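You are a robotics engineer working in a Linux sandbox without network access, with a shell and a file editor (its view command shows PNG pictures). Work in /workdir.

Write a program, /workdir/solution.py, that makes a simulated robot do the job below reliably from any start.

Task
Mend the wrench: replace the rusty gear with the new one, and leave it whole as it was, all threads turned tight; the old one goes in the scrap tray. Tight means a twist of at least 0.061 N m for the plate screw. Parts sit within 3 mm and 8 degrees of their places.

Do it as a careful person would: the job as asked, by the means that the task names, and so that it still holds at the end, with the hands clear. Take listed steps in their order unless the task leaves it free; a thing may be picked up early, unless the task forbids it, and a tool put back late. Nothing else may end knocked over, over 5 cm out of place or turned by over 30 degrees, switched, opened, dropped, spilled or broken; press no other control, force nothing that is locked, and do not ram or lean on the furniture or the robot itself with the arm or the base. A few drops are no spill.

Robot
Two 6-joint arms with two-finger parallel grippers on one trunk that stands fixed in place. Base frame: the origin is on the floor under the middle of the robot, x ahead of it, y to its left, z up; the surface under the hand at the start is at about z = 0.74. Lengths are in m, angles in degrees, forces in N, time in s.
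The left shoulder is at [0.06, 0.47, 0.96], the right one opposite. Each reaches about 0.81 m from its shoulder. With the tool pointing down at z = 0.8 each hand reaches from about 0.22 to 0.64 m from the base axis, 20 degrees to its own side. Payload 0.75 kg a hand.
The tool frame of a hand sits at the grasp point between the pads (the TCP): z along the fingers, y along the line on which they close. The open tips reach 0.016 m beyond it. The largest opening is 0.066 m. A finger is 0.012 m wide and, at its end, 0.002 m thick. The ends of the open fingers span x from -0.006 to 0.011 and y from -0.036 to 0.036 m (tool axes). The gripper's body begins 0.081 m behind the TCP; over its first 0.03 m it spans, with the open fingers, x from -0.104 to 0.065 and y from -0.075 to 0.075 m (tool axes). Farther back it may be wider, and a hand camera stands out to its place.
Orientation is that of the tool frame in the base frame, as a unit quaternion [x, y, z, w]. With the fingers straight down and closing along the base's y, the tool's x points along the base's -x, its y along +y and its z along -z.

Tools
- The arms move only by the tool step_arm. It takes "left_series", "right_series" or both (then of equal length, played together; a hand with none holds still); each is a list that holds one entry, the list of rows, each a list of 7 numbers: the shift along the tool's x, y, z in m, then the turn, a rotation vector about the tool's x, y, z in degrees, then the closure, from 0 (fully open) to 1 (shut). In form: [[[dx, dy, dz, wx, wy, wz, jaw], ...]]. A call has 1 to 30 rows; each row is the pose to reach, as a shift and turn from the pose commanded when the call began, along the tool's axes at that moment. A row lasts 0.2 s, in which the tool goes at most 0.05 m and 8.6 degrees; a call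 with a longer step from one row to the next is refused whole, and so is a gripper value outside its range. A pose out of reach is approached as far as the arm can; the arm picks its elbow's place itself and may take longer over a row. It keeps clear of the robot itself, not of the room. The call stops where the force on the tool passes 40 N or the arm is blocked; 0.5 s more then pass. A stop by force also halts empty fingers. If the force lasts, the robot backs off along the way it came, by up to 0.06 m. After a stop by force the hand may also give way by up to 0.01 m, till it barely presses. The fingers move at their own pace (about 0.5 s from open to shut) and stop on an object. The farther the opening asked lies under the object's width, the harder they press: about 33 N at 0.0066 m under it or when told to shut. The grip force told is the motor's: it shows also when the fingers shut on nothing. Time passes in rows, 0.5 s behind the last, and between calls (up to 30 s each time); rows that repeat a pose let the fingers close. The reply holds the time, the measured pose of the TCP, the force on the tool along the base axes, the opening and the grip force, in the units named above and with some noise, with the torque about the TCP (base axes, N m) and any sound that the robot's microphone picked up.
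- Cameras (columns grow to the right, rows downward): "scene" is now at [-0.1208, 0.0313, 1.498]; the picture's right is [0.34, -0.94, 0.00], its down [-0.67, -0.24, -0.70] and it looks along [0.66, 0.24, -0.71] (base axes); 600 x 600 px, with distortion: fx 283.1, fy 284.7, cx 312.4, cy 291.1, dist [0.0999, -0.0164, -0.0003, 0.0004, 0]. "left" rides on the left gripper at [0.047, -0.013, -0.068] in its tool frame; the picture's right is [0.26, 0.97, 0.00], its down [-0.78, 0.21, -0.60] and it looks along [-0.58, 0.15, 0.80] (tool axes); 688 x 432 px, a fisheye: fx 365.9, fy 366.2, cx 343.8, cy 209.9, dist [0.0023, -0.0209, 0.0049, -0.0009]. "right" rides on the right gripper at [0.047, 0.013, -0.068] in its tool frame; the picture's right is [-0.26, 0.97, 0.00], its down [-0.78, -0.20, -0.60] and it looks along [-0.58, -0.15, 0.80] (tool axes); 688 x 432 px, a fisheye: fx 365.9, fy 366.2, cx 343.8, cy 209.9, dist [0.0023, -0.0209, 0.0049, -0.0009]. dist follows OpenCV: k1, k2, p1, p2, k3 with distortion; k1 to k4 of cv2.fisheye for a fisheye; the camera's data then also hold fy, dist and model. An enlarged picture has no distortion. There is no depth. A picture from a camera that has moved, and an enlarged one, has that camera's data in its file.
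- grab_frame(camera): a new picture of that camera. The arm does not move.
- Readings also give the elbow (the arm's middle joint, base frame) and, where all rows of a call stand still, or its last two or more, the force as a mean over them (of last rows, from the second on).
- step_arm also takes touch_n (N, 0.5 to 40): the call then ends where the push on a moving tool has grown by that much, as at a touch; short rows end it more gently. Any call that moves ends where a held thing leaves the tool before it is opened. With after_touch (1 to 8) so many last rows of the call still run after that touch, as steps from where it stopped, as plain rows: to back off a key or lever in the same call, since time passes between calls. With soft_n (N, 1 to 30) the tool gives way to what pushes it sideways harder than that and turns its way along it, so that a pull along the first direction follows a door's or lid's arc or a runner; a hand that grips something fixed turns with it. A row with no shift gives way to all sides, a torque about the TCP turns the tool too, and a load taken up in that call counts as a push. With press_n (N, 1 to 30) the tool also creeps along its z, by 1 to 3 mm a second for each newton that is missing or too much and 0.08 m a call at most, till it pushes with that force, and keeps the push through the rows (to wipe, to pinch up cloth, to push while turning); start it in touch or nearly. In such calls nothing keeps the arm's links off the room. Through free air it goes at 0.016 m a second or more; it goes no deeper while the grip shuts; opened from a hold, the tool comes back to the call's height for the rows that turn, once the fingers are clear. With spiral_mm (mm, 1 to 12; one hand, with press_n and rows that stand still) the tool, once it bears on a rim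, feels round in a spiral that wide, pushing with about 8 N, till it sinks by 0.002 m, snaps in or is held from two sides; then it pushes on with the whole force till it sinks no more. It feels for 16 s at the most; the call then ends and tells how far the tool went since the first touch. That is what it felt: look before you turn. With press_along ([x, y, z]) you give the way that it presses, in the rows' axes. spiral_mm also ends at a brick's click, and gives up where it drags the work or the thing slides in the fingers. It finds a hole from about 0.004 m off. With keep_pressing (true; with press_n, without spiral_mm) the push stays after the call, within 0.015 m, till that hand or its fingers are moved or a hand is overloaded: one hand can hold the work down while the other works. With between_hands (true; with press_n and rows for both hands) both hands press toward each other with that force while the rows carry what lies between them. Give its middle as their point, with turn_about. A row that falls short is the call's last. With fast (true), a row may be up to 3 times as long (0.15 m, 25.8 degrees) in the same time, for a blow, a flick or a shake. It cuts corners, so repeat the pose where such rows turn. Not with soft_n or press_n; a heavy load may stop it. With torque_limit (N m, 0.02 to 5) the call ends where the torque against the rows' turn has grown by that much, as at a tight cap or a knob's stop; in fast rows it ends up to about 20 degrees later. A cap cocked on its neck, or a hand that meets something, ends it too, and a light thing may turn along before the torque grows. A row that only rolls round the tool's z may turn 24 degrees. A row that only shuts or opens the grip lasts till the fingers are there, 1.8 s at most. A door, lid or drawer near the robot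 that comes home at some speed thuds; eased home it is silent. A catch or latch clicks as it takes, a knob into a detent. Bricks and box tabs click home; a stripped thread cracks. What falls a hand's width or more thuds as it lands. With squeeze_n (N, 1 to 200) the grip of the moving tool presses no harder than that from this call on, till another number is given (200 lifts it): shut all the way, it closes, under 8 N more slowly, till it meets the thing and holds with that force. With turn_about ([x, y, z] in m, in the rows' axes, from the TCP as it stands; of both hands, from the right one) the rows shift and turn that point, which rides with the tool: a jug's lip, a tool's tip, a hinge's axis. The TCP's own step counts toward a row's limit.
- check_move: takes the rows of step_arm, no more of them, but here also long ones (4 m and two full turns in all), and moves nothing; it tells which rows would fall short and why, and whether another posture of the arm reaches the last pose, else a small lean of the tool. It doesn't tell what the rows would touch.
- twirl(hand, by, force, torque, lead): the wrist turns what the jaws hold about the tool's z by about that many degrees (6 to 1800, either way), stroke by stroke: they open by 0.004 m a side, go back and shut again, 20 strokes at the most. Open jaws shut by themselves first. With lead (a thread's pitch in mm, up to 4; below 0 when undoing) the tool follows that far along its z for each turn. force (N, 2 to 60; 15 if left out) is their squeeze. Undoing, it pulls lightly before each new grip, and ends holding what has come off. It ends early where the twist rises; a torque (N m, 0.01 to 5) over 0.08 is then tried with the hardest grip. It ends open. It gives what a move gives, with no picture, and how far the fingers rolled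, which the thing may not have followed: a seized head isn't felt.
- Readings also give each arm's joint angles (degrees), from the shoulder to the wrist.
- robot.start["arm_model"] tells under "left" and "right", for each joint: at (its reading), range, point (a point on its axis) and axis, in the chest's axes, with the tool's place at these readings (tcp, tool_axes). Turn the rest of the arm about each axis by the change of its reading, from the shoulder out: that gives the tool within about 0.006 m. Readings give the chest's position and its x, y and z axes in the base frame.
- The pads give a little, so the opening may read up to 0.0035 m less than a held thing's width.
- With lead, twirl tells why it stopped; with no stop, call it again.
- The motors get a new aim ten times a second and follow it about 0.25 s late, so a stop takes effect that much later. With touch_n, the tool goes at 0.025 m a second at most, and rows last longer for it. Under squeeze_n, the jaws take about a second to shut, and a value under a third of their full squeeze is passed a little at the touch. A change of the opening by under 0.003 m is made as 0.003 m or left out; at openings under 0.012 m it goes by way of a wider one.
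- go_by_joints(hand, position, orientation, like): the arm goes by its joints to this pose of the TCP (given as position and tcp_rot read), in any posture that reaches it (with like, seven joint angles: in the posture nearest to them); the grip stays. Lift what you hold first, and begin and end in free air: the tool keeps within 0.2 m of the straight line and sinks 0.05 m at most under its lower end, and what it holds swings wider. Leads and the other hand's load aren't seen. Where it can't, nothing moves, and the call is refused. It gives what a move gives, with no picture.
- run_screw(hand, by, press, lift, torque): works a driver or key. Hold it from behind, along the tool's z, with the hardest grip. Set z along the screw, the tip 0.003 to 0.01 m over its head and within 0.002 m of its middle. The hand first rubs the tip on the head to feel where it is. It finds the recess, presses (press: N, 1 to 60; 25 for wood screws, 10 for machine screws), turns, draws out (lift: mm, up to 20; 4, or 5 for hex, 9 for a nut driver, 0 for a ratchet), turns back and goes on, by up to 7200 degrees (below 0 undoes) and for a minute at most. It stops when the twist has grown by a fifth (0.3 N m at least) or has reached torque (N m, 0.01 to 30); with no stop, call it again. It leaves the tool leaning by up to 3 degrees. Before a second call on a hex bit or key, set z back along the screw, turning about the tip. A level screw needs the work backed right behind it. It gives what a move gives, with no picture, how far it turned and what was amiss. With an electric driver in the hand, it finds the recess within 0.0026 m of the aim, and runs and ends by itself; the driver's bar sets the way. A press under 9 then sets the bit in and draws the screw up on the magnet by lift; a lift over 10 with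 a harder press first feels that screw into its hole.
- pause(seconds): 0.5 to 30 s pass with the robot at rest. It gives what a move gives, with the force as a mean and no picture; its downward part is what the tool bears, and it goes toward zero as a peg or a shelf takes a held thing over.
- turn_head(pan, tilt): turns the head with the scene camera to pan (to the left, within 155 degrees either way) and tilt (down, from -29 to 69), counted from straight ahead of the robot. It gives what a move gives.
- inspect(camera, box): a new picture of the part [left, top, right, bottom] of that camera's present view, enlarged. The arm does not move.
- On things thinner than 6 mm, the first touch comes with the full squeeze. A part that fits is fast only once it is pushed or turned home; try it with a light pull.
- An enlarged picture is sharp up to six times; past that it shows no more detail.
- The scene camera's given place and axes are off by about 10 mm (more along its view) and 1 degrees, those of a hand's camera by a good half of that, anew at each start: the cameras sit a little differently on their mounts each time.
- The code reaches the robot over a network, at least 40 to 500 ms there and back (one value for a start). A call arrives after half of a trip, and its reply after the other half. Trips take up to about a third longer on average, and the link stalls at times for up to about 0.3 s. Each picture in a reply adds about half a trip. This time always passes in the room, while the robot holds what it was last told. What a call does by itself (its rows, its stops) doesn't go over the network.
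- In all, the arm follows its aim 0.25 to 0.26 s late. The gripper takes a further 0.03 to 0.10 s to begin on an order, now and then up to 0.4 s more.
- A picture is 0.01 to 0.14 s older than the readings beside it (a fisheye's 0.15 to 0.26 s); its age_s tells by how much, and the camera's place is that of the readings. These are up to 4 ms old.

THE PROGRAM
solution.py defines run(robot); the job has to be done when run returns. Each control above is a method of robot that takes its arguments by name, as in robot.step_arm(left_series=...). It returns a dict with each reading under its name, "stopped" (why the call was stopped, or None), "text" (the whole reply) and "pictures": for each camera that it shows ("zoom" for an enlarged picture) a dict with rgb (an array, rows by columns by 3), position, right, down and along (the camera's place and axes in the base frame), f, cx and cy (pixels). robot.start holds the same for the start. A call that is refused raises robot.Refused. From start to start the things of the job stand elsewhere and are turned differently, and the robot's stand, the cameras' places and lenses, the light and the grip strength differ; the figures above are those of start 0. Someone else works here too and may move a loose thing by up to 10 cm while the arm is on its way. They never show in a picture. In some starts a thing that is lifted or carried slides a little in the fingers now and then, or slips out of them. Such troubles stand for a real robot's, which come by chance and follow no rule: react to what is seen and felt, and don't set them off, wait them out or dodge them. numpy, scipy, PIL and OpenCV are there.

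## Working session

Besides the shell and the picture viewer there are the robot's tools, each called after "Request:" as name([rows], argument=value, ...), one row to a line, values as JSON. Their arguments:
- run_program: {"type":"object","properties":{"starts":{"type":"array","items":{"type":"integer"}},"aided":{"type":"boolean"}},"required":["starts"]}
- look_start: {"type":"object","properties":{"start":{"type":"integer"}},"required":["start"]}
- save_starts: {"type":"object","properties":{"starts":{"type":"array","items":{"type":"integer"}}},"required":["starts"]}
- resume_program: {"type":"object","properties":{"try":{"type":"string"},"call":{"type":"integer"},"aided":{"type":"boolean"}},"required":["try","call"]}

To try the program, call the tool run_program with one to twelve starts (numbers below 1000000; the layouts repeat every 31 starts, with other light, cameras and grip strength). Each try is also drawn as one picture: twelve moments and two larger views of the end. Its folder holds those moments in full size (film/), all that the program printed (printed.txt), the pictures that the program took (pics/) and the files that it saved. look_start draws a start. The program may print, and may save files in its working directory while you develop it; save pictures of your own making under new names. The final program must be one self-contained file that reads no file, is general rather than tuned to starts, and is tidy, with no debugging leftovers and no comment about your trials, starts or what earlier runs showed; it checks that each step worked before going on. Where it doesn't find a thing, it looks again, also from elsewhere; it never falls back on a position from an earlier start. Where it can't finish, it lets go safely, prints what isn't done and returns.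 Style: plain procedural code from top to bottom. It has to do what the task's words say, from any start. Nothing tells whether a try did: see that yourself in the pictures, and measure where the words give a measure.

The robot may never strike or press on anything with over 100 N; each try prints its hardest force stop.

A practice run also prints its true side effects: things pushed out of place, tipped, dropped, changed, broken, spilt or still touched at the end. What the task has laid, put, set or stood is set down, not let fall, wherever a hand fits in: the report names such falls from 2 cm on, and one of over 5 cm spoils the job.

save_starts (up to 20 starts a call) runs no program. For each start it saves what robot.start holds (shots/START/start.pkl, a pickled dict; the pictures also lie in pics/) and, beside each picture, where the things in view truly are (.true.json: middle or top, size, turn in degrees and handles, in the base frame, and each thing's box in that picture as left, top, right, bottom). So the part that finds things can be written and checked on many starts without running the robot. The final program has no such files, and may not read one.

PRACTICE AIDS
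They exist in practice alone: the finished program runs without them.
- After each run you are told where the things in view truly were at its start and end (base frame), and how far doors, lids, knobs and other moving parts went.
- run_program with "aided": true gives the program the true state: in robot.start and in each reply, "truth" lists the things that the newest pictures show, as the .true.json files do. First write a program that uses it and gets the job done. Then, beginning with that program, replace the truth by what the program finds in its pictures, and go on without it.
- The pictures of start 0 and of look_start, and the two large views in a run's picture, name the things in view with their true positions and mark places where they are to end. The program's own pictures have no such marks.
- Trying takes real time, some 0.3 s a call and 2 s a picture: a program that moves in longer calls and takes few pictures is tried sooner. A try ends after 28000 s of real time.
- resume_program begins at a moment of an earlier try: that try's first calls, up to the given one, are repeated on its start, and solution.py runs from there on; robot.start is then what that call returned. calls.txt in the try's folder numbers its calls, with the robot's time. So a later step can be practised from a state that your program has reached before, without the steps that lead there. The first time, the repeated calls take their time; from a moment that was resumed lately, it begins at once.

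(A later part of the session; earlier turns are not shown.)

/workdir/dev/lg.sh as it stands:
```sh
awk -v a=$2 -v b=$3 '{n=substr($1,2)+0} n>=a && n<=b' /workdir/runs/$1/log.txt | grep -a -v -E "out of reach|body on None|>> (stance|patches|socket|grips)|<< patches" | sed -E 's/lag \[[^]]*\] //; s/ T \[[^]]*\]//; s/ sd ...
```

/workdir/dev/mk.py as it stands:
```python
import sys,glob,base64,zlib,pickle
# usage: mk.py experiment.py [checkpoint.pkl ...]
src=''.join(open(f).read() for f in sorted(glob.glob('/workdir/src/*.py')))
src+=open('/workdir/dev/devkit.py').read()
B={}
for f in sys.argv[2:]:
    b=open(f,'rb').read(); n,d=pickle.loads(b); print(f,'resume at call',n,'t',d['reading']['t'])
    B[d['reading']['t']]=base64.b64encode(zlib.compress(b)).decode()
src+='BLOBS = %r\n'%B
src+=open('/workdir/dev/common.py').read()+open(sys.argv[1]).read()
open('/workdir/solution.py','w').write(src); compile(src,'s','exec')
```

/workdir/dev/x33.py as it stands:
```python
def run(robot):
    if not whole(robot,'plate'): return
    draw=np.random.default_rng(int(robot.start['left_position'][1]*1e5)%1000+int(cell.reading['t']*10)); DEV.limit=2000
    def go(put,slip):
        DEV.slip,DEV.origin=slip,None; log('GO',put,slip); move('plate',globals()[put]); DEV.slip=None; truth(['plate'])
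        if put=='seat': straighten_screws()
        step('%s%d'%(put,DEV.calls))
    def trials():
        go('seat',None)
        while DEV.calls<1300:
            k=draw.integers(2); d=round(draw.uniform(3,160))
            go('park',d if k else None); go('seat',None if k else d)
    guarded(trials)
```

```bash
cd /workdir && (sh dev/lg.sh 046_start159 770 812 150; sh dev/lg.sh 046_start159 1163 1172 150 | grep -v steer) | sed -E 's/steer miss//; s/ w 0.*//' | grep -v follow | cut -c1-110
```

```text
[770]  [ 1.1 -0.6 -1.3] tool [-81.06 146.8 44.68 0.37 -0.03 -89.4 ] F [-0.13, -0.16, -6.74]
[770] << draw_off True
[770] << take True
[770] >> seat plate 
[775] fit 0.1s board 96%/242 body 96%/96 plate 92%/388 near screw 84%/113 far screw 80%/103
[775] plate on hand [ -1.88 0.06 -21.8 -0.03 -0.17 89.18]
[775] near screw on plate [-12.12 -49.29 4. 0. 0. 0. ]
[775] far screw on plate [ 11.45 -50.03 4. 0. 0. 0. ]
[776]  [-0.5 -0.1 -4. ] tool [ 0.27 -1.48 83.81 0.41 0.39 -89.7 ] F [-5.64, 6.61, 0.75]
[777]  [-1.6 1.3 -3. ] tool [ 1.16 -2.71 82.75 0.12 0.02 -89.7 ] F [1.46, -0.4, 1.54]
[778]  [-0.1 -0. 2.2] tool [ -0.13 -1.58 77.58 0.59 0.57 -89.6 ] F [-4.0, 4.37, 0.64]
[779]  [-0.5 0.3 -5.4] tool [ 0.24 -1.92 77.19 0.51 0.42 -89.6 ] F [-0.04, 1.19, 1.66]
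[780]  [-0. -0.1 -1.7] tool [ -0.22 -1.47 73.5 0.43 0.4 -89.6 ] F [0.51, 0.12, 1.08]
[781]  [ 0.7 -0.8 2.7] tool [ -0.87 -0.83 69.08 0.71 0.71 -89.6 ] F [-8.88, 9.4, -0.01]
[782]  [ 0.7 -0.9 -19.3] tool [ -0.86 -0.74 69.08 0.72 0.71 -89.6 ] F [-10.15, 10.23, -0.03]
[783]  [ -0.6 0.3 -19.3] tool [ 0.27 -1.91 69.1 0.43 0.34 -89.6 ] F [2.29, -1.64, 0.26]
[784]  [ -0.6 0.3 -18.6] tool [ 0.24 -1.88 68.39 0.39 0.3 -89.6 ] F [4.33, -3.73, 0.68]
[785]  [ -0.6 0.3 -18.6] tool [ 0.24 -1.88 68.39 0.39 0.3 -89.6 ] F [4.52, -3.95, 0.36]
[786]  [-0.6 0.1 -5.7] tool [ 0.3 -1.64 66.51 0.27 0.23 -89.6 ] F [2.58, -1.78, 1.39]
[787]  [-0.4 0.4 -4.5] tool [ 0.05 -1.92 65.31 0.23 0.17 -89.6 ] F [0.95, 0.11, 2.06]
[788]  [-0.3 0.8 -2.3] tool [ -0.1 -2.22 63.12 0.13 0.01 -89.6 ] F [1.43, -0.89, 1.79]
[789]  [ 0. -0.1 1.7] tool [ -0.37 -1.46 59.1 0.38 0.19 -89.6 ] F [-3.06, 3.56, 1.39]
[790]  [ 0.5 -0.4 -7.3] tool [ -0.51 -1.51 57.07 0.48 0.3 -89.6 ] F [-8.9, 9.79, 0.54]
[791]  [ 0.6 -0.5 -6.5] tool [ -0.5 -1.44 56.24 0.57 0.4 -89.6 ] F [-10.87, 10.83, 0.12]
[792]  [ 0.6 -0.5 -6.5] tool [ -0.5 -1.44 56.24 0.57 0.4 -89.6 ] F [-10.86, 11.25, -0.31]
[793]  [ 0.6 -0.5 -6.5] tool [ -0.5 -1.44 56.24 0.57 0.4 -89.6 ] F [-11.16, 10.98, 0.2]
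[794]  [ 0.2 -0.2 -1.5] tool [ -0.21 -1.71 56.24 0.46 0.28 -89.6 ] F [-3.18, 3.53, 1.01]
[795]  [-0.1 0. -0.7] tool [ 0.11 -1.91 55.46 0.39 0.21 -89.6 ] F [-1.3, 2.15, 1.98]
[796]  [-0.1 0. -0.6] tool [ 0.1 -1.91 55.36 0.39 0.21 -89.6 ] F [-1.85, 2.09, 2.15]
[797]  [-0.1 0.1 1. ] tool [ 0.08 -2. 53.78 0.32 0.1 -89.7 ] F [2.31, -1.6, 1.3]
[798]  [-0.5 0.4 -2.7] tool [ 0.09 -1.9 51.53 0.37 0.15 -89.7 ] F [-2.22, 2.38, 1.66]
[799]  [-0.5 0.5 -1.6] tool [ 0.13 -2.03 50.36 0.28 0.06 -89.7 ] F [1.62, -1.06, 2.69]
[800]  [-0.5 0.5 -1.1] tool [ 0.13 -2.02 49.85 0.25 0.03 -89.7 ] F [4.78, -4.12, 5.25]
[801]  [-0.6 0.5 -0.1] tool [ 0.22 -2.01 49.85 0.24 0.02 -89.7 ] F [4.92, -4.49, 5.22]
[802]  [ 0.1 0.4 -0.1] tool [ -0.37 -1.91 49.85 0.37 0.26 -89.6 ] F [-0.49, 0.62, 4.53]
[802] >> release plate body 
[803] relax tool [ -0.07 -2.62 51.77 0.3 0.33 -89.6 ] F [-8.7, 8.3, -2.2]
[804] set_jaws tool [ -0.37 -2.24 52.06 0.4 0.43 -89.6 ] F [-1.43, 1.29, -0.05]
[805]  [0.6 1. 1.4] tool [ -0.92 -3.1 58.63 0.07 0.47 -89.5 ] F [4.38, -4.73, -4.22]
[806]  [ 0.9 0.6 -1.3] tool [ -1.26 -2.79 61.39 0.19 0.6 -89.5 ] F [0.62, -0.54, -4.99]
[806] >> sits plate 
[811] fit 0.1s board 95%/335 body 93%/147 pawl 91%/84 plate 91%/371 rusty gear 93%/78 near screw 30%/110 far s
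[811] plate on body [-0.04 -0.29 28. 0. 0. 0.03]
[811] << sits True
[811] << seat True
[812] truth plate (-1 -18 28) y0 t0; plate screw (-12 -52 25) y-52 t33; plate screw (12 -51 23) y169 t17
[812] >> inspect_screws 
[1163] << draw_off True
[1163] << take True
[1163] >> seat plate 
[1168] fit 0.1s board 95%/245 body 95%/93 plate 87%/393 near screw 83%/118 far screw 23%/113
[1168] plate on hand [ -2.33 0.44 -21.45 0.12 -2.26 89.98]
[1168] near screw on plate [-12.99 -49.16 4. 0. 0. 0. ]
[1168] far screw on plate [ 11.03 -50.76 4. 0. 0. 0. ]
```

```bash
cd /workdir && sed -i 's/k=draw.integers(2); d=round(draw.uniform(3,160))/k=draw.random()<.3; d=round(draw.uniform(20,90) if k else draw.uniform(75,135))/; s/while DEV.calls<1300/while DEV.calls<1150/; s/        go(.seat.,None)$/        go("seat",round(draw.uniform(70,130)))/' dev/x33.py && cat dev/x33.py | tail -7 && python3 dev/mk.py dev/x33.py
```

```text
        step('%s%d'%(put,DEV.calls))
    def trials():
        go("seat",round(draw.uniform(70,130)))
        while DEV.calls<1150:
            k=draw.random()<.3; d=round(draw.uniform(20,90) if k else draw.uniform(75,135))
            go('park',d if k else None); go('seat',None if k else d)
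    guarded(trials)
```

Request:
run_program(starts=[186,187,189,191,193,195,197,200,202,204], aided=true)

```text
start 186: the program ran to its end; ended at 2475 s after 1281 calls; force stops 0; side effects: none; picture: runs/047_start186/film.png
truly, at the start (base frame, m): gear middle [0.333, 0.223, 0.779], turned 147.0 degrees; ratchet cover plate middle [0.415, 0.07, 0.786], turned -90.0 degrees; plate screw middle [0.403, 0.038, 0.78], turned -90.0 degrees; red reversing lever middle [0.415, 0.05, 0.791], turned -90.0 degrees; rusty gear middle [0.415, 0.088, 0.785], turned -90.0 degrees; scrap tray top [0.49, 0.303, 0.756], turned -90.0 degrees; wrench body middle [0.415, -0.031, 0.766], turned -90.0 degrees; blue work board middle [0.45, 0.018, 0.767], turned -90.0 degrees; yellow t-handle hex key middle [0.47, -0.277, 0.811], turned -90.0 degrees; scrap tray middle [0.49, 0.303, 0.766], turned -90.0 degrees
truly, at the end (base frame, m): ratchet pawl middle [0.415, 0.059, 0.776], turned -91.0 degrees; gear middle [0.333, 0.222, 0.779], turned 147.0 degrees; ratchet cover plate middle [0.415, 0.07, 0.786], turned -90.0 degrees; plate screw middle [0.402, 0.038, 0.785], turned 124.0 degrees; red reversing lever middle [0.347, 0.006, 0.758], turned -90.0 degrees; rusty gear middle [0.415, 0.088, 0.785], turned -89.0 degrees; scrap tray top [0.49, 0.302, 0.756], turned -90.0 degrees; wrench body middle [0.415, -0.031, 0.766], turned -90.0 degrees; blue work board middle [0.45, 0.017, 0.767], turned -90.0 degrees; scrap tray middle [0.49, 0.302, 0.766], turned -90.0 degrees; yellow t-handle hex key middle [0.47, -0.278, 0.811], turned -90.0 degrees; wrench leaflet middle [0.773, 0.076, 0.873], turned -82.0 degrees
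FAILED 1279 Unfinished('the far screw lies where the fingers cannot grip it')

start 187: the program ran to its end; ended at 1838 s after 1224 calls; force stops 0; side effects: none; picture: runs/047_start187/film.png
truly, at the start (base frame, m): gear middle [0.458, 0.058, 0.779], turned 154.0 degrees; ratchet cover plate middle [0.365, 0.07, 0.786], turned -90.0 degrees; plate screw middle [0.353, 0.038, 0.78], turned -90.0 degrees; plate screw middle [0.377, 0.038, 0.78], turned -90.0 degrees; red reversing lever middle [0.365, 0.05, 0.791], turned -90.0 degrees; rusty gear middle [0.365, 0.088, 0.785], turned -90.0 degrees; scrap tray top [0.44, 0.303, 0.756], turned -90.0 degrees; wrench body middle [0.365, -0.031, 0.766], turned -90.0 degrees; blue work board middle [0.4, 0.018, 0.767], turned -90.0 degrees; scrap tray middle [0.44, 0.303, 0.766], turned -90.0 degrees; yellow t-handle hex key middle [0.42, -0.277, 0.811], turned -90.0 degrees; wrench leaflet middle [0.74, 0.138, 0.873], turned -96.0 degrees
truly, at the end (base frame, m): ratchet pawl middle [0.364, 0.059, 0.776], turned -90.0 degrees; gear middle [0.458, 0.058, 0.779], turned 154.0 degrees; ratchet cover plate middle [0.364, 0.07, 0.786], turned -91.0 degrees; plate screw middle [0.353, 0.039, 0.785], turned -22.0 degrees; plate screw middle [0.375, 0.037, 0.785], turned 99.0 degrees; red reversing lever middle [0.296, 0.009, 0.758], turned -91.0 degrees; rusty gear middle [0.365, 0.088, 0.785], turned -91.0 degrees; scrap tray top [0.44, 0.303, 0.756], turned -90.0 degrees; wrench body middle [0.365, -0.03, 0.766], turned -90.0 degrees; blue work board middle [0.4, 0.018, 0.767], turned -90.0 degrees; yellow t-handle hex key middle [0.42, -0.277, 0.811], turned -90.0 degrees; scrap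 tray middle [0.44, 0.303, 0.766], turned -90.0 degrees; wrench leaflet middle [0.74, 0.138, 0.873], turned -96.0 degrees

start 189: the program ran to its end; ended at 1193 s after 654 calls; force stops 0; side effects: none; picture: runs/047_start189/film.png
truly, at the start (base frame, m): gear middle [0.324, 0.042, 0.779], turned 132.0 degrees; ratchet cover plate middle [0.415, 0.07, 0.786], turned -90.0 degrees; plate screw middle [0.403, 0.038, 0.78], turned -90.0 degrees; plate screw middle [0.427, 0.038, 0.78], turned -90.0 degrees; red reversing lever middle [0.415, 0.05, 0.791], turned -90.0 degrees; rusty gear middle [0.415, 0.088, 0.785], turned -90.0 degrees; scrap tray top [0.49, 0.303, 0.756], turned -90.0 degrees; wrench body middle [0.415, -0.031, 0.766], turned -90.0 degrees; blue work board middle [0.45, 0.018, 0.767], turned -90.0 degrees; yellow t-handle hex key middle [0.47, -0.277, 0.811], turned -90.0 degrees; scrap tray middle [0.49, 0.303, 0.766], turned -90.0 degrees; wrench leaflet middle [0.747, -0.021, 0.873], turned -84.0 degrees
truly, at the end (base frame, m): ratchet pawl middle [0.414, 0.059, 0.776], turned -90.0 degrees; gear middle [0.324, 0.042, 0.779], turned 132.0 degrees; ratchet cover plate middle [0.414, 0.07, 0.786], turned -91.0 degrees; plate screw middle [0.403, 0.038, 0.785], turned 58.0 degrees; plate screw middle [0.393, 0.157, 0.76], turned -169.0 degrees; red reversing lever middle [0.35, -0.028, 0.758], turned -90.0 degrees; rusty gear middle [0.414, 0.088, 0.785], turned -90.0 degrees; scrap tray top [0.49, 0.303, 0.756], turned -90.0 degrees; wrench body middle [0.414, -0.031, 0.766], turned -90.0 degrees; blue work board middle [0.45, 0.018, 0.767], turned -90.0 degrees; scrap tray middle [0.49, 0.303, 0.766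], turned -90.0 degrees; yellow t-handle hex key middle [0.47, -0.277, 0.811], turned -90.0 degrees; wrench leaflet middle [0.747, -0.021, 0.873], turned -84.0 degrees
FAILED 652 Unfinished('the far screw lies where the fingers cannot grip it')

start 191: the program ran to its end; ended at 2643 s after 1659 calls; force stops 0; side effects: none; picture: runs/047_start191/film.png
truly, at the start (base frame, m): gear middle [0.388, 0.222, 0.779], turned -143.0 degrees; ratchet cover plate middle [0.415, 0.07, 0.786], turned -90.0 degrees; plate screw middle [0.403, 0.038, 0.78], turned -90.0 degrees; plate screw middle [0.427, 0.038, 0.78], turned -90.0 degrees; red reversing lever middle [0.415, 0.05, 0.791], turned -90.0 degrees; rusty gear middle [0.415, 0.088, 0.785], turned -90.0 degrees; scrap tray top [0.49, 0.303, 0.756], turned -90.0 degrees; wrench body middle [0.415, -0.031, 0.766], turned -90.0 degrees; blue work board middle [0.45, 0.018, 0.767], turned -90.0 degrees; yellow t-handle hex key middle [0.47, -0.277, 0.811], turned -90.0 degrees; scrap tray middle [0.49, 0.303, 0.766], turned -90.0 degrees; wrench leaflet middle [0.771, 0.125, 0.873], turned -92.0 degrees
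truly, at the end (base frame, m): ratchet pawl middle [0.415, 0.059, 0.776], turned -91.0 degrees; gear middle [0.389, 0.22, 0.779], turned -141.0 degrees; ratchet cover plate middle [0.415, 0.07, 0.786], turned -91.0 degrees; plate screw middle [0.402, 0.039, 0.785], turned 4.0 degrees; plate screw middle [0.426, 0.039, 0.785], turned 98.0 degrees; red reversing lever middle [0.344, 0.009, 0.758], turned -89.0 degrees; rusty gear middle [0.415, 0.088, 0.785], turned -89.0 degrees; scrap tray top [0.49, 0.303, 0.756], turned -90.0 degrees; wrench body middle [0.414, -0.03, 0.766], turned -90.0 degrees; blue work board middle [0.45, 0.018, 0.767], turned -90.0 degrees; yellow t-handle hex key middle [0.47, -0.277, 0.811], turned -90.0 degrees; scrap tray middle [0.49, 0.303, 0.766], turned -90.0 degrees; wrench leaflet middle [0.771, 0.125, 0.873], turned -92.0 degrees

start 193: the program ran to its end; ended at 2170 s after 1305 calls; force stops 0; side effects: none; picture: runs/047_start193/film.png
truly, at the start (base frame, m): gear middle [0.517, 0.173, 0.779], turned 28.0 degrees; ratchet cover plate middle [0.465, 0.07, 0.786], turned -90.0 degrees; plate screw middle [0.453, 0.038, 0.78], turned -90.0 degrees; red reversing lever middle [0.465, 0.05, 0.791], turned -90.0 degrees; rusty gear middle [0.465, 0.088, 0.785], turned -90.0 degrees; scrap tray top [0.54, 0.303, 0.756], turned -90.0 degrees; wrench body middle [0.465, -0.031, 0.766], turned -90.0 degrees; blue work board middle [0.5, 0.018, 0.767], turned -90.0 degrees; yellow t-handle hex key middle [0.52, -0.277, 0.811], turned -90.0 degrees; scrap tray middle [0.54, 0.303, 0.766], turned -90.0 degrees
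truly, at the end (base frame, m): ratchet pawl middle [0.464, 0.058, 0.776], turned -91.0 degrees; gear middle [0.55, 0.125, 0.779], turned 28.0 degrees; ratchet cover plate middle [0.369, 0.085, 0.758], turned -112.0 degrees; plate screw middle [0.396, 0.05, 0.755], turned -46.0 degrees; plate screw middle [0.394, 0.061, 0.755], turned -52.0 degrees; red reversing lever middle [0.396, 0.007, 0.758], turned -90.0 degrees; rusty gear middle [0.465, 0.086, 0.785], turned -90.0 degrees; scrap tray top [0.54, 0.302, 0.756], turned -90.0 degrees; blue work board middle [0.5, 0.016, 0.767], turned -90.0 degrees; wrench body middle [0.465, -0.033, 0.766], turned -90.0 degrees; scrap tray middle [0.54, 0.302, 0.766], turned -90.0 degrees; yellow t-handle hex key middle [0.521, -0.279, 0.811], turned -90.0 degrees; wrench leaflet middle [0.817, 0.071, 0.873], turned -78.0 degrees
FAILED 1303 Unfinished('the plate could not be taken')

start 195: the program ran to its end; ended at 2180 s after 1271 calls; force stops 1, the hardest at 48 N; side effects: mend screw on the floor; picture: runs/047_start195/film.png
truly, at the start (base frame, m): gear middle [0.327, 0.16, 0.779], turned -102.0 degrees; ratchet cover plate middle [0.415, 0.07, 0.786], turned -90.0 degrees; plate screw middle [0.403, 0.038, 0.78], turned -90.0 degrees; plate screw middle [0.427, 0.038, 0.78], turned -90.0 degrees; red reversing lever middle [0.415, 0.05, 0.791], turned -90.0 degrees; rusty gear middle [0.415, 0.088, 0.785], turned -90.0 degrees; scrap tray top [0.49, 0.303, 0.756], turned -90.0 degrees; scrap tray middle [0.49, 0.303, 0.766], turned -90.0 degrees; wrench body middle [0.415, -0.031, 0.766], turned -90.0 degrees; yellow t-handle hex key middle [0.47, -0.277, 0.811], turned -90.0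 degrees; blue work board middle [0.45, 0.018, 0.767], turned -90.0 degrees; wrench leaflet middle [0.767, 0.056, 0.873], turned -81.0 degrees
truly, at the end (base frame, m): ratchet pawl middle [0.416, 0.057, 0.776], turned -90.0 degrees; gear middle [0.474, 0.157, 0.779], turned -60.0 degrees; ratchet cover plate middle [0.416, 0.068, 0.786], turned -91.0 degrees; red reversing lever middle [0.346, 0.007, 0.758], turned -89.0 degrees; rusty gear middle [0.416, 0.086, 0.785], turned -91.0 degrees; wrench body middle [0.416, -0.032, 0.766], turned -90.0 degrees; blue work board middle [0.451, 0.017, 0.767], turned -90.0 degrees; yellow t-handle hex key middle [0.471, -0.278, 0.811], turned -90.0 degrees; scrap tray middle [0.49, 0.302, 0.766], turned -90.0 degrees
FAILED 1269 Unfinished('the near screw lies where the fingers cannot grip it')

start 197: the program ran to its end; ended at 2099 s after 1245 calls; force stops 0; side effects: none; picture: runs/047_start197/film.png
truly, at the start (base frame, m): gear middle [0.329, 0.141, 0.779], turned -127.0 degrees; ratchet cover plate middle [0.415, 0.07, 0.786], turned -90.0 degrees; plate screw middle [0.403, 0.038, 0.78], turned -90.0 degrees; plate screw middle [0.427, 0.038, 0.78], turned -90.0 degrees; red reversing lever middle [0.415, 0.05, 0.791], turned -90.0 degrees; rusty gear middle [0.415, 0.088, 0.785], turned -90.0 degrees; scrap tray top [0.49, 0.303, 0.756], turned -90.0 degrees; wrench body middle [0.415, -0.031, 0.766], turned -90.0 degrees; blue work board middle [0.45, 0.018, 0.767], turned -90.0 degrees; yellow t-handle hex key middle [0.47, -0.277, 0.811], turned -90.0 degrees; scrap tray middle [0.49, 0.303, 0.766], turned -90.0 degrees; wrench leaflet middle [0.764, 0.039, 0.873],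 turned -84.0 degrees
truly, at the end (base frame, m): ratchet pawl middle [0.414, 0.059, 0.776], turned -91.0 degrees; gear middle [0.329, 0.141, 0.779], turned -127.0 degrees; ratchet cover plate middle [0.414, 0.07, 0.786], turned -91.0 degrees; plate screw middle [0.402, 0.039, 0.785], turned 82.0 degrees; plate screw middle [0.426, 0.039, 0.785], turned 122.0 degrees; red reversing lever middle [0.346, 0.007, 0.758], turned -90.0 degrees; rusty gear middle [0.414, 0.088, 0.785], turned -92.0 degrees; scrap tray top [0.49, 0.303, 0.756], turned -90.0 degrees; wrench body middle [0.414, -0.03, 0.766], turned -90.0 degrees; blue work board middle [0.45, 0.018, 0.767], turned -90.0 degrees; yellow t-handle hex key middle [0.47, -0.277, 0.811], turned -90.0 degrees; scrap tray middle [0.49, 0.303, 0.766], turned -90.0 degrees; wrench leaflet middle [0.764, 0.039, 0.873], turned -84.0 degrees

start 200: the program ran to its end; ended at 2431 s after 1176 calls; force stops 0; side effects: none; picture: runs/047_start200/film.png
truly, at the start (base frame, m): gear middle [0.323, 0.143, 0.779], turned 152.0 degrees; ratchet cover plate middle [0.415, 0.07, 0.786], turned -90.0 degrees; plate screw middle [0.403, 0.038, 0.78], turned -90.0 degrees; plate screw middle [0.427, 0.038, 0.78], turned -90.0 degrees; red reversing lever middle [0.415, 0.05, 0.791], turned -90.0 degrees; rusty gear middle [0.415, 0.088, 0.785], turned -90.0 degrees; scrap tray top [0.479, 0.277, 0.756], turned 90.0 degrees; scrap tray middle [0.479, 0.277, 0.766], turned 90.0 degrees; wrench body middle [0.415, -0.031, 0.766], turned -90.0 degrees; yellow t-handle hex key middle [0.47, -0.277, 0.811], turned -90.0 degrees; blue work board middle [0.45, 0.018, 0.767], turned -90.0 degrees
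truly, at the end (base frame, m): ratchet pawl middle [0.415, 0.058, 0.776], turned -90.0 degrees; gear middle [0.323, 0.142, 0.779], turned 151.0 degrees; ratchet cover plate middle [0.415, 0.07, 0.786], turned -90.0 degrees; plate screw middle [0.403, 0.038, 0.785], turned -171.0 degrees; plate screw middle [0.427, 0.038, 0.785], turned 107.0 degrees; red reversing lever middle [0.347, 0.004, 0.758], turned -90.0 degrees; rusty gear middle [0.416, 0.088, 0.785], turned -90.0 degrees; scrap tray top [0.479, 0.277, 0.756], turned 90.0 degrees; wrench body middle [0.415, -0.031, 0.766], turned -90.0 degrees; blue work board middle [0.45, 0.018, 0.767], turned -90.0 degrees; scrap tray middle [0.479, 0.277, 0.766], turned 90.0 degrees; yellow t-handle hex key middle [0.47, -0.277, 0.811], turned -90.0 degrees; wrench leaflet middle [0.771, 0.012, 0.873], turned -79.0 degrees

start 202: the program ran to its end; ended at 1035 s after 581 calls; force stops 0; side effects: none; picture: runs/047_start202/film.png
truly, at the start (base frame, m): gear middle [0.307, 0.082, 0.779], turned 160.0 degrees; ratchet cover plate middle [0.415, 0.07, 0.786], turned -90.0 degrees; plate screw middle [0.403, 0.038, 0.78], turned -90.0 degrees; plate screw middle [0.427, 0.038, 0.78], turned -90.0 degrees; red reversing lever middle [0.415, 0.05, 0.791], turned -90.0 degrees; rusty gear middle [0.415, 0.088, 0.785], turned -90.0 degrees; scrap tray top [0.49, 0.303, 0.756], turned -90.0 degrees; wrench body middle [0.415, -0.031, 0.766], turned -90.0 degrees; blue work board middle [0.45, 0.018, 0.767], turned -90.0 degrees; scrap tray middle [0.49, 0.303, 0.766], turned -90.0 degrees; yellow t-handle hex key middle [0.47, -0.277, 0.811], turned -90.0 degrees
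truly, at the end (base frame, m): ratchet pawl middle [0.414, 0.06, 0.776], turned -90.0 degrees; gear middle [0.307, 0.082, 0.779], turned 159.0 degrees; ratchet cover plate middle [0.348, 0.136, 0.764], turned -118.0 degrees; plate screw middle [0.334, 0.106, 0.755], turned -12.0 degrees; red reversing lever middle [0.346, 0.007, 0.758], turned -90.0 degrees; rusty gear middle [0.415, 0.09, 0.785], turned -90.0 degrees; scrap tray top [0.49, 0.303, 0.756], turned -90.0 degrees; blue work board middle [0.45, 0.018, 0.767], turned -90.0 degrees; wrench body middle [0.415, -0.03, 0.766], turned -90.0 degrees; scrap tray middle [0.49, 0.303, 0.766], turned -90.0 degrees; yellow t-handle hex key middle [0.47, -0.277, 0.811], turned -90.0 degrees; wrench leaflet middle [0.778, 0.084, 0.873], turned -104.0 degrees
FAILED 579 Unfinished('the plate could not be taken')

start 204: the program ran to its end; ended at 1949 s after 965 calls; force stops 0; side effects: none; picture: runs/047_start204/film.png
truly, at the start (base frame, m): gear middle [0.373, 0.175, 0.779], turned -180.0 degrees; ratchet cover plate middle [0.415, 0.07, 0.786], turned -90.0 degrees; plate screw middle [0.403, 0.038, 0.78], turned -90.0 degrees; plate screw middle [0.427, 0.038, 0.78], turned -90.0 degrees; red reversing lever middle [0.415, 0.05, 0.791], turned -90.0 degrees; rusty gear middle [0.415, 0.088, 0.785], turned -90.0 degrees; scrap tray top [0.49, 0.303, 0.756], turned -90.0 degrees; scrap tray middle [0.49, 0.303, 0.766], turned -90.0 degrees; wrench body middle [0.415, -0.031, 0.766], turned -90.0 degrees; yellow t-handle hex key middle [0.47, -0.277, 0.811], turned -90.0 degrees; blue work board middle [0.45, 0.018, 0.767], turned -90.0 degrees
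truly, at the end (base frame, m): ratchet pawl middle [0.415, 0.058, 0.776], turned -90.0 degrees; gear middle [0.373, 0.175, 0.779], turned -180.0 degrees; ratchet cover plate middle [0.416, 0.069, 0.786], turned -89.0 degrees; plate screw middle [0.272, 0.035, 0.743], turned -67.0 degrees; plate screw middle [0.425, 0.036, 0.787], turned -53.0 degrees; red reversing lever middle [0.346, 0.007, 0.758], turned -90.0 degrees; rusty gear middle [0.416, 0.088, 0.785], turned -90.0 degrees; wrench body middle [0.415, -0.031, 0.766], turned -90.0 degrees; blue work board middle [0.45, 0.018, 0.767], turned -90.0 degrees; yellow t-handle hex key middle [0.47, -0.277, 0.811], turned -90.0 degrees; scrap tray middle [0.49, 0.303, 0.766], turned -90.0 degrees; wrench leaflet middle [0.774, 0.094, 0.873], turned -102.0 degrees
FAILED 963 Unfinished('the near screw lies where the fingers cannot grip it')
```

```bash
cd /workdir; python3 dev/t76.py 047
```

```text
186 
  [347]seat 93: p(-87,60,0,0,0,-90) p(-51,42,6,-4,-11,-62) p(-86,58,0,0,0,-90) (ok 19°) 
  [515]park 84: (ok 20°) + p(-73,-15,0,0,0,-82) |seat p(-87,-15,0,0,0,-90) (43° ?) f(12,-59,36) f(-13,74,4) stickT (42° ok) up + 
  [904]park 30: + + p(-35,38,18,-4,-36,-35) p(-85,224,0,-1,0,-90) |seat p(-86,22,4,8,5,-89) p(-84,17,0,0,0,-91) (22° ?) f(0,-108,25)
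187 
  [367]seat 111: p(-79,147,8,0,0,0) p(-42,48,6,-7,-10,-30) p(-80,147,8,0,0,1) + |park + + + 
  [661]seat 113: p(-87,60,0,0,0,-90) (ok 22°) 
  [740]park 54: (ok 22°) + + p(-42,37,15,-5,-30,-40) p(-87,-15,3,4,2,-97) |seat p(-86,-15,2,3,2,-90) (? 26°) miss n(-102,24,5) n(-14,74,4) stickT (ok 24°)
189 
  [367]seat 99: p(-79,147,8,0,0,0) p(-35,62,12,-17,-18,0) p(-80,147,8,0,0,0) seatF p(-86,59,0,0,-1,-91) (ok ?) f(-2,-110,24)
191 
  [345]seat 93: p(-87,60,0,0,0,-90) p(-52,1,16,7,-32,0) p(-87,59,0,0,0,-90) (ok 27°) up + |park + + + 
  [657]seat 99: p(-87,-16,0,0,0,-90) + |park + + 
  [840]seat 130: p(-86,-16,0,0,0,-90) (? ok) n(-48,-60,4) n(-14,76,4) stickT + |park + + 
  [1143]seat 86: p(-86,224,0,0,0,-90) p(-52,143,27,-28,-64,-62) p(-87,226,0,0,0,-104) p(-85,226,0,0,0,-103) (? ?) miss n(-100,153,5) stickT (ok ?) miss miss f(-145,148,-7) f(-13,74,4) stickT +
193 
  [379]seat 79: p(-79,148,8,0,0,0) p(-41,75,4,-7,-1,-6) (27° ok) |park (26° ok) + (? ok) n(-16,-43,37) stickT + + 
  [779]seat 77: p(-80,148,8,0,0,0) p(-46,84,6,5,1,1) + |park + + 
  [1017]seat 85: p(-87,60,0,0,0,-90) miss p(-89,16,8,0,0,-22) miss p(-3,1,28,0,0,0) miss p(-3,1,28,0,0,0) miss p(-3,1,28,0,0,0) miss p(-3,1,28,0,1,0) miss p(-3,1,28,0,1,0)
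195 
  [427]seat 125: p(-79,146,8,0,0,0) p(-45,98,7,5,4,-1) p(-38,90,6,4,6,-2) p(-27,86,0,0,0,-9) p(-27,86,0,0,0,-9) FORCE[611] p(-25,85,0,0,0,-11) p(-79,147,8,0,0,0) (23° ok) up (34° ok) up (37° ok) up + |park + + 
  [919]seat 95: p(-89,58,0,0,0,-90) p(-52,-5,16,6,-31,0) p(-87,60,0,0,0,-91) (? ok) miss miss miss miss miss miss miss miss n(-18,-248,15)
197 
  [357]seat 96: p(-86,224,0,0,0,-90) p(-54,142,8,0,0,-56) (39° ok) up (? ok) miss miss miss n(43,-134,5) n(-13,73,4) stickT + |park + + + + 
  [865]seat 112: p(-87,225,0,0,0,-90) p(-49,121,7,-15,-2,-49) p(-86,-16,0,0,0,-90) (ok ?) miss miss f(-72,100,5) f(-10,81,4) stickT +
200 
  [358]seat 89: p(-87,-14,0,0,0,-90) miss p(-69,0,6,3,-12,3) p(-88,-14,4,-5,-7,-88) p(-86,225,0,0,0,-90) (? ?) miss n(-94,-45,4) n(-12,74,4) stickT (ok ?) miss f(-117,-71,5) f(-14,74,4) stickT + |park + + + 
  [1049]seat 116: p(-86,224,0,0,0,-90) p(-40,114,7,-13,4,-45) +
202 
  [348]seat 128: p(-80,148,8,0,0,0) miss p(-60,64,11,-9,5,-29) p(-60,65,15,-42,-169,13) p(-60,65,15,-42,-169,13) p(-60,65,15,-42,-170,13) p(-59,65,15,-42,-169,13) p(-59,65,15,-42,-169,13)
204 
  [381]seat 108: p(-86,-17,0,0,0,-90) (33° 36°) up (ok 30°) up (ok 26°) up + 
  [517]park 35: + + + p(-49,12,17,5,-35,-5) p(-86,225,1,1,0,-90) |seat p(-88,226,0,0,0,-90) (? 41°) miss miss miss miss miss miss miss n(-4,-195,25)
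```

```bash
cd /workdir && grep -a -E "identify (near|far) screw True (24|30) " runs/047*/log.txt | sed -E 's/runs\/047_start//; s/\/log.txt//; s/identify (near|far) screw True//; s/guesses [0-9.]+s \[[^]]*\] \[[^]]*\]//; s/ +/ /g; s/\.[0-9]+//g' | awk '{printf "%s %s %s | ", $1, $2, $NF}'; echo; sh dev/lg.sh 047_start195 520 650 150 | sed -E 's/steer miss//; s/ w 0.*//' | grep -v -E "tray|make_out|fit 0|>> find" | awk -F'[][]' '($2>=592 && $2<=618) || /identify new/' | cut -c1-130
```

```text
186:[761] 24 77%/200 | 186:[814] 24 91%/212 | 186:[1279] 24 63%/83 | 187:[1077] 24 89%/220 | 187:[1127] 24 91%/207 | 189:[652] 24 60%/86 | 191:[944] 24 81%/200 | 191:[995] 24 88%/204 | 191:[1402] 24 82%/214 | 191:[1557] 24 84%/226 | 191:[1598] 24 83%/209 | 193:[651] 24 67%/236 | 195:[1269] 24 64%/85 | 197:[592] 24 89%/215 | 197:[646] 24 90%/215 | 197:[1102] 24 90%/112 | 197:[1153] 24 91%/209 | 200:[640] 24 85%/186 | 200:[687] 24 84%/203 | 200:[784] 24 77%/179 | 200:[830] 24 83%/210 | 204:[963] 24 73%/86 | 
[559] identify new gear True 12 guesses 0.2s [3 4 2 1] [95. 41. 37. 31.] [36.86 74.56 0. 0. 0. 18.8 ] 91%/185
[593] identify new gear True 12 guesses 0.2s [4 3 5 2] [97. 46. 43. 26.] [48. 68.88 0. 0. 0. 28.99] 94%/177
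[594] follow miss [-0.7 9.1 -6.4] tool [-43.8 65.21 126.35 -0.81 -2.4 -0.6 ] F [7.2, -6.3, -2.4]
[598] follow miss [-9.2 1.9 2.4] tool [-20.17 87.12 117.62 0.07 -2.19 -91.1 ] F [-6.8, 5.8, 0.5]
[601] identify plate True 1 guesses 0.1s [0] [245.] [-26.79 86.18 0.11 0.07 0.11 -9.39] 90%/489
[601] << grips_for [(([-27., 84., 22., 0., 0., -99.]), 34, (0.0)), (([-26., 84., 22., 0., 0., -69.]), 34, (5.0)), (([-25., 85., 22
[602] follow miss [-9.2 1.8 7.3] tool [-17.4 82.58 78.65 -0.22 -1.91 -69.8 ] F [-6.5, 5.9, 1.5]
[603] follow miss [-10.8 4.9 11.9] tool [-15.89 79.63 30.2 -0.69 -2.39 -70.5 ] F [1.4, -0.6, 3.2]
[606] plate on None [-26.79 86.14 0.11 0.07 0.11 -9.45]
[607]  [-22.5 16.9 -9.1] tool [ -5.26 68.54 31.04 -4.3 -6.02 -72.2 ] F [0.01, 0.96, 7.41]
[608]  [-32.8 29.8 -11.1] tool [ 4.18 56.52 32.88 -7.48 -9.16 -72.7 ] F [-1.05, 0.44, 2.34]
[609]  [-42.6 42.8 -15.2] tool [ 13.13 44.32 36.71 -10.68 -12.22 -73.5 ] F [0.38, -1.33, 0.64]
[610]  [-45.3 42.9 -15.5] tool [ 15.62 44.57 36.81 -11.91 -13.05 -74.9 ] F [-6.78, 7.76, 10.28]
[611] step_arm STOP stopped in row 3 (left hand): the force on the tool passed its limit at 48 N (the readings are from after the 
[611]  [-46.4 43.4 -15.9] tool [ 16.56 44.21 37.16 -12.46 -13.47 -76.7 ] F [-17.08, 19.31, 26.19]
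[612] set_jaws tool [ 16.56 44.21 37.16 -12.46 -13.47 -76.7 ] F [-0.18, -0.18, 3.08]
[613] follow miss [ 1.3 -0.1 0.3] tool [ 15.27 44.39 84.89 -12.7 -13.35 -76.9 ] F [0.6, -0.1, -5.7]
[614] follow miss [2.1 0.7 1.4] tool [ 58.11 214.54 138.61 -0.77 0.49 0.3 ] F [0.3, -0.6, -4.4]
[618] follow miss [-0.8 -0.3 3.5] tool [ 33.85 69.06 106.46 0.47 0.27 0.1 ] F [-7.4, 7.2, 0.0]
[621] identify new gear True 12 guesses 0.2s [4 3 5 6] [102. 44. 41. 25.] [58.6 69.93 0. 0. 0. 30.08] 95%/185
```

```bash
cd /workdir && awk '{n=substr($1,2)+0} n>=598 && n<=612' runs/047_start195/log.txt | grep -a -v -E "identify|grips_for|make_out" | sed -E 's/ +/ /g; s/ w 0.*//; s/ sd .*//' | cut -c1-260; echo; grep -a -n "out of reach" runs/047_start195/log.txt | head -3 | cut -c1-250;  sh dev/lg.sh 047_start195 440 590 150 | grep -E "follow" | awk -F'[][]' '{printf "%s:[%s] ", $2, $4}'
```

```text
[598] follow miss [-9.2 1.9 2.4] t 946.5 tool [-20.17 87.12 117.62 0.07 -2.19 -91.1 ] lag [ 2.48 12.27 -19.36 -0.22 7.92 2.61] F [-6.8, 5.8, 0.5] T [-0.15, -0.04, 0.11]
[601] fit 0.1s cam [-0.19 0.66 0.15 0.04 0.04 0.02] board 94%/495 body 95%/271 rusty gear 69%/205
[601] body on None [ 0.53 -0.77 0. 0. 0. 0.19]
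[602] follow miss [-9.2 1.8 7.3] t 950.7 tool [-17.4 82.58 78.65 -0.22 -1.91 -69.8 ] lag [ 2.88 11.8 -19.56 -0.15 8.61 3.17] F [-6.5, 5.9, 1.5] T [-0.01, -0.1, -0.13]
[603] follow miss [-10.8 4.9 11.9] t 952.2 tool [-15.89 79.63 30.2 -0.69 -2.39 -70.5 ] lag [ 2.98 11.02 -18.48 -0.01 8.97 2.61] F [1.4, -0.6, 3.2] T [0.11, 0.05, 0.06]
[606] fit 0.1s cam [-0.56 0.76 0.02 0.12 0.12 0.01] board 78%/203 body 98%/211 plate 90%/411 rusty gear 73%/56 far screw 22%/109
[606] body on None [ 0.65 -1.08 0. 0. 0. 0.11]
[606] plate on None [-26.79 86.14 0.11 0.07 0.11 -9.45]
[607] steer miss [-22.5 16.9 -9.1] t 955.3 tool [ -5.26 68.54 31.04 -4.3 -6.02 -72.2 ] lag [ 2.91 11.12 -18.9 -0.38 8.88 3.02] F [0.01, 0.96, 7.41] T [0.11, 0.23, -0.08]
[608] steer miss [-32.8 29.8 -11.1] t 956.5 tool [ 4.18 56.52 32.88 -7.48 -9.16 -72.7 ] lag [ 2.7 10.85 -18.91 -1.16 8.91 3.22] F [-1.05, 0.44, 2.34] T [0.11, 0.1, 0.02]
[609] steer miss [-42.6 42.8 -15.2] t 957.8 tool [ 13.13 44.32 36.71 -10.68 -12.22 -73.5 ] lag [ 2.46 10.53 -18.85 -1.23 8.84 3.31] F [0.38, -1.33, 0.64] T [0.1, 0.1, 0.05]
[610] steer miss [-45.3 42.9 -15.5] t 959.0 tool [ 15.62 44.57 36.81 -11.91 -13.05 -74.9 ] lag [ 2.91 10.36 -19.65 -2.11 6.65 5.41] F [-6.78, 7.76, 10.28] T [0.34, 0.84, -0.58]
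[611] step_arm STOP stopped in row 3 (left hand): the force on the tool passed its limit at 48 N (the readings are from after the stop); the commanded pose is now the measured one []
[611] steer miss [-46.4 43.4 -15.9] t 960.2 tool [ 16.56 44.21 37.16 -12.46 -13.47 -76.7 ] lag [ 0.03 0.01 -0.02 -0.12 0.03 0.16] F [-17.08, 19.31, 26.19] T [-0.1, 0.2, -0.13]
[612] set_jaws t 961.0 tool [ 16.56 44.21 37.16 -12.46 -13.47 -76.7 ] lag [ 0.03 0.01 -0.02 -0.12 0.03 0.16] F [-0.18, -0.18, 3.08] T [0.07, 0.3, -0.11]
[612] >> find tray {'sides': 1}

441:[-0.7 0.7 1.4] 445:[-2.2 0.2 3.1] 446:[-0.2 0.3 3.2] 459:[ 1. -2.1 0. ] 461:[ 42.6 -46.5 -9.8] 462:[ 1.2 -45.9 8.7] 463:[ 2.4 -2.8 -1.4] 464:[ 1.4 -17.3 3.9] 468:[16.4 1.2 4.4] 469:[-0.1 1.6 -8.7] 470:[6.1 2. 5.3] 471:[3. 1.8 9.8] 475:[10.3 1.6 -0.8] 479:[ 3.7 -2.1 2. ] 483:[ 5.5 -4.8 3.4] 488:[ 9.8 -3.6 4.1] 493:[-1.3 -0.2 1.5] 494:[ 0.8 -0.8 10. ] 503:[-13.5 20.1 -10.9] 504:[-26.7 -7.6 -6.1] 505:[-16. 6.7 -10. ] 506:[-17.2 -2. -5.2] 510:[ 9.1 10.8 7. ] 511:[ 3.6 -2.8 -1.7] 512:[ 5.1 -0.2 5.5] 513:[1.1 1.8 8.4] 517:[ 2.1 5.4 -4.6] 521:[-2.8 -0.8 -1.5] 525:[ 0.5 -4.1 4. ] 530:[ 3.9 -2.7 1.4] 535:[-1.8 -2.1 7.2] 536:[ 0.1 -3.5 15.7] 546:[-11.3 27.4 -20.2] 547:[-30. -5.7 -8.5] 548:[-18.4 8.1 -14.1] 549:[-19.9 -0.7 -8.6] 553:[14.9 9. 7.8] 554:[-1.6 2.5 -4.6] 555:[3.5 1.8 4.1] 556:[-1. 0.7 8.4] 560:[-2.8 8.7 -7. ] 564:[-5. -0.9 -4.3] 568:[-2.5 -3.8 1.1] 572:[-4.7 -1.9 3.1] 573:[-3.9 -1.4 12. ] 583:[-17.6 18.6 -14.8] 584:[-31.9 -10.9 -7.9] 585:[-19.9 7.2 -13.9] 586:[-21.3 -3.5 -7.5] 590:[11.2 7.4 5.4] 
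```

```bash
cd /workdir && awk '{n=substr($1,2)+0} n>=459 && n<=464' runs/047_start195/log.txt | sed -E 's/ +/ /g; s/ w 0.*//; s/ sd .*//' | cut -c1-330
```

```text
[459] follow miss [ 1. -2.1 0. ] t 736.5 tool [-80.66 146.2 51.82 0.15 -0.16 -90.5 ] lag [ 0.26 -0.79 -0.47 -0.23 0.4 0.15] F [1.9, 0.0, -7.0] T [-0.12, -0.09, -0.07]
[459] SLIP plate [-13. 34. 68.]
[460] step_arm STOP stopped in row 10 (left hand): the held thing left the tool; the commanded pose is now the measured one []
[460] slipped t 739.6 tool [-36.2 63.73 101.37 -0.08 -0.04 -89.9 ] lag [ 2.31 12. -19.71 -0.16 8.5 2.66] F [0.0, -1.1, 0.2] T [-0.04, -0.03, 0.03]
[461] follow miss [ 42.6 -46.5 -9.8] t 741.4 tool [-78.89 110.45 181.21 -0.72 -0.36 -90. ] lag [ 2.43 11.4 -16.77 -0.45 5.09 3.25] F [-0.5, -1.4, -4.2] T [-0.14, -0.04, 0.06]
[461] >> take plate 
[461] >> find tray {'sides': 1}
[461] >> make_out tray 1 
[462] follow miss [ 1.2 -45.9 8.7] t 745.1 tool [ 58.98 261.23 131.26 -0.72 0.76 -0.1 ] lag [ 5.82 8.79 -13.46 -1.42 5.21 7.42] F [-8.3, 1.6, 0.1] T [0.01, -0.1, -0.13]
[463] follow miss [ 2.4 -2.8 -1.4] t 746.4 tool [ 56.28 264.24 157.35 -1.45 -0.27 -0.3 ] lag [ 6.22 7.56 -12.99 -1.79 4.5 7.41] F [-0.1, -1.3, -4.6] T [0.01, -0.15, 0.09]
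[464] follow miss [ 1.4 -17.3 3.9] t 747.8 tool [ 58.5 232.7 152.05 -0.94 -0.26 0. ] lag [ 5.94 10.03 -15.11 -1.5 5.88 6.81] F [-7.7, 3.6, -0.5] T [-0.08, -0.08, -0.09]
```

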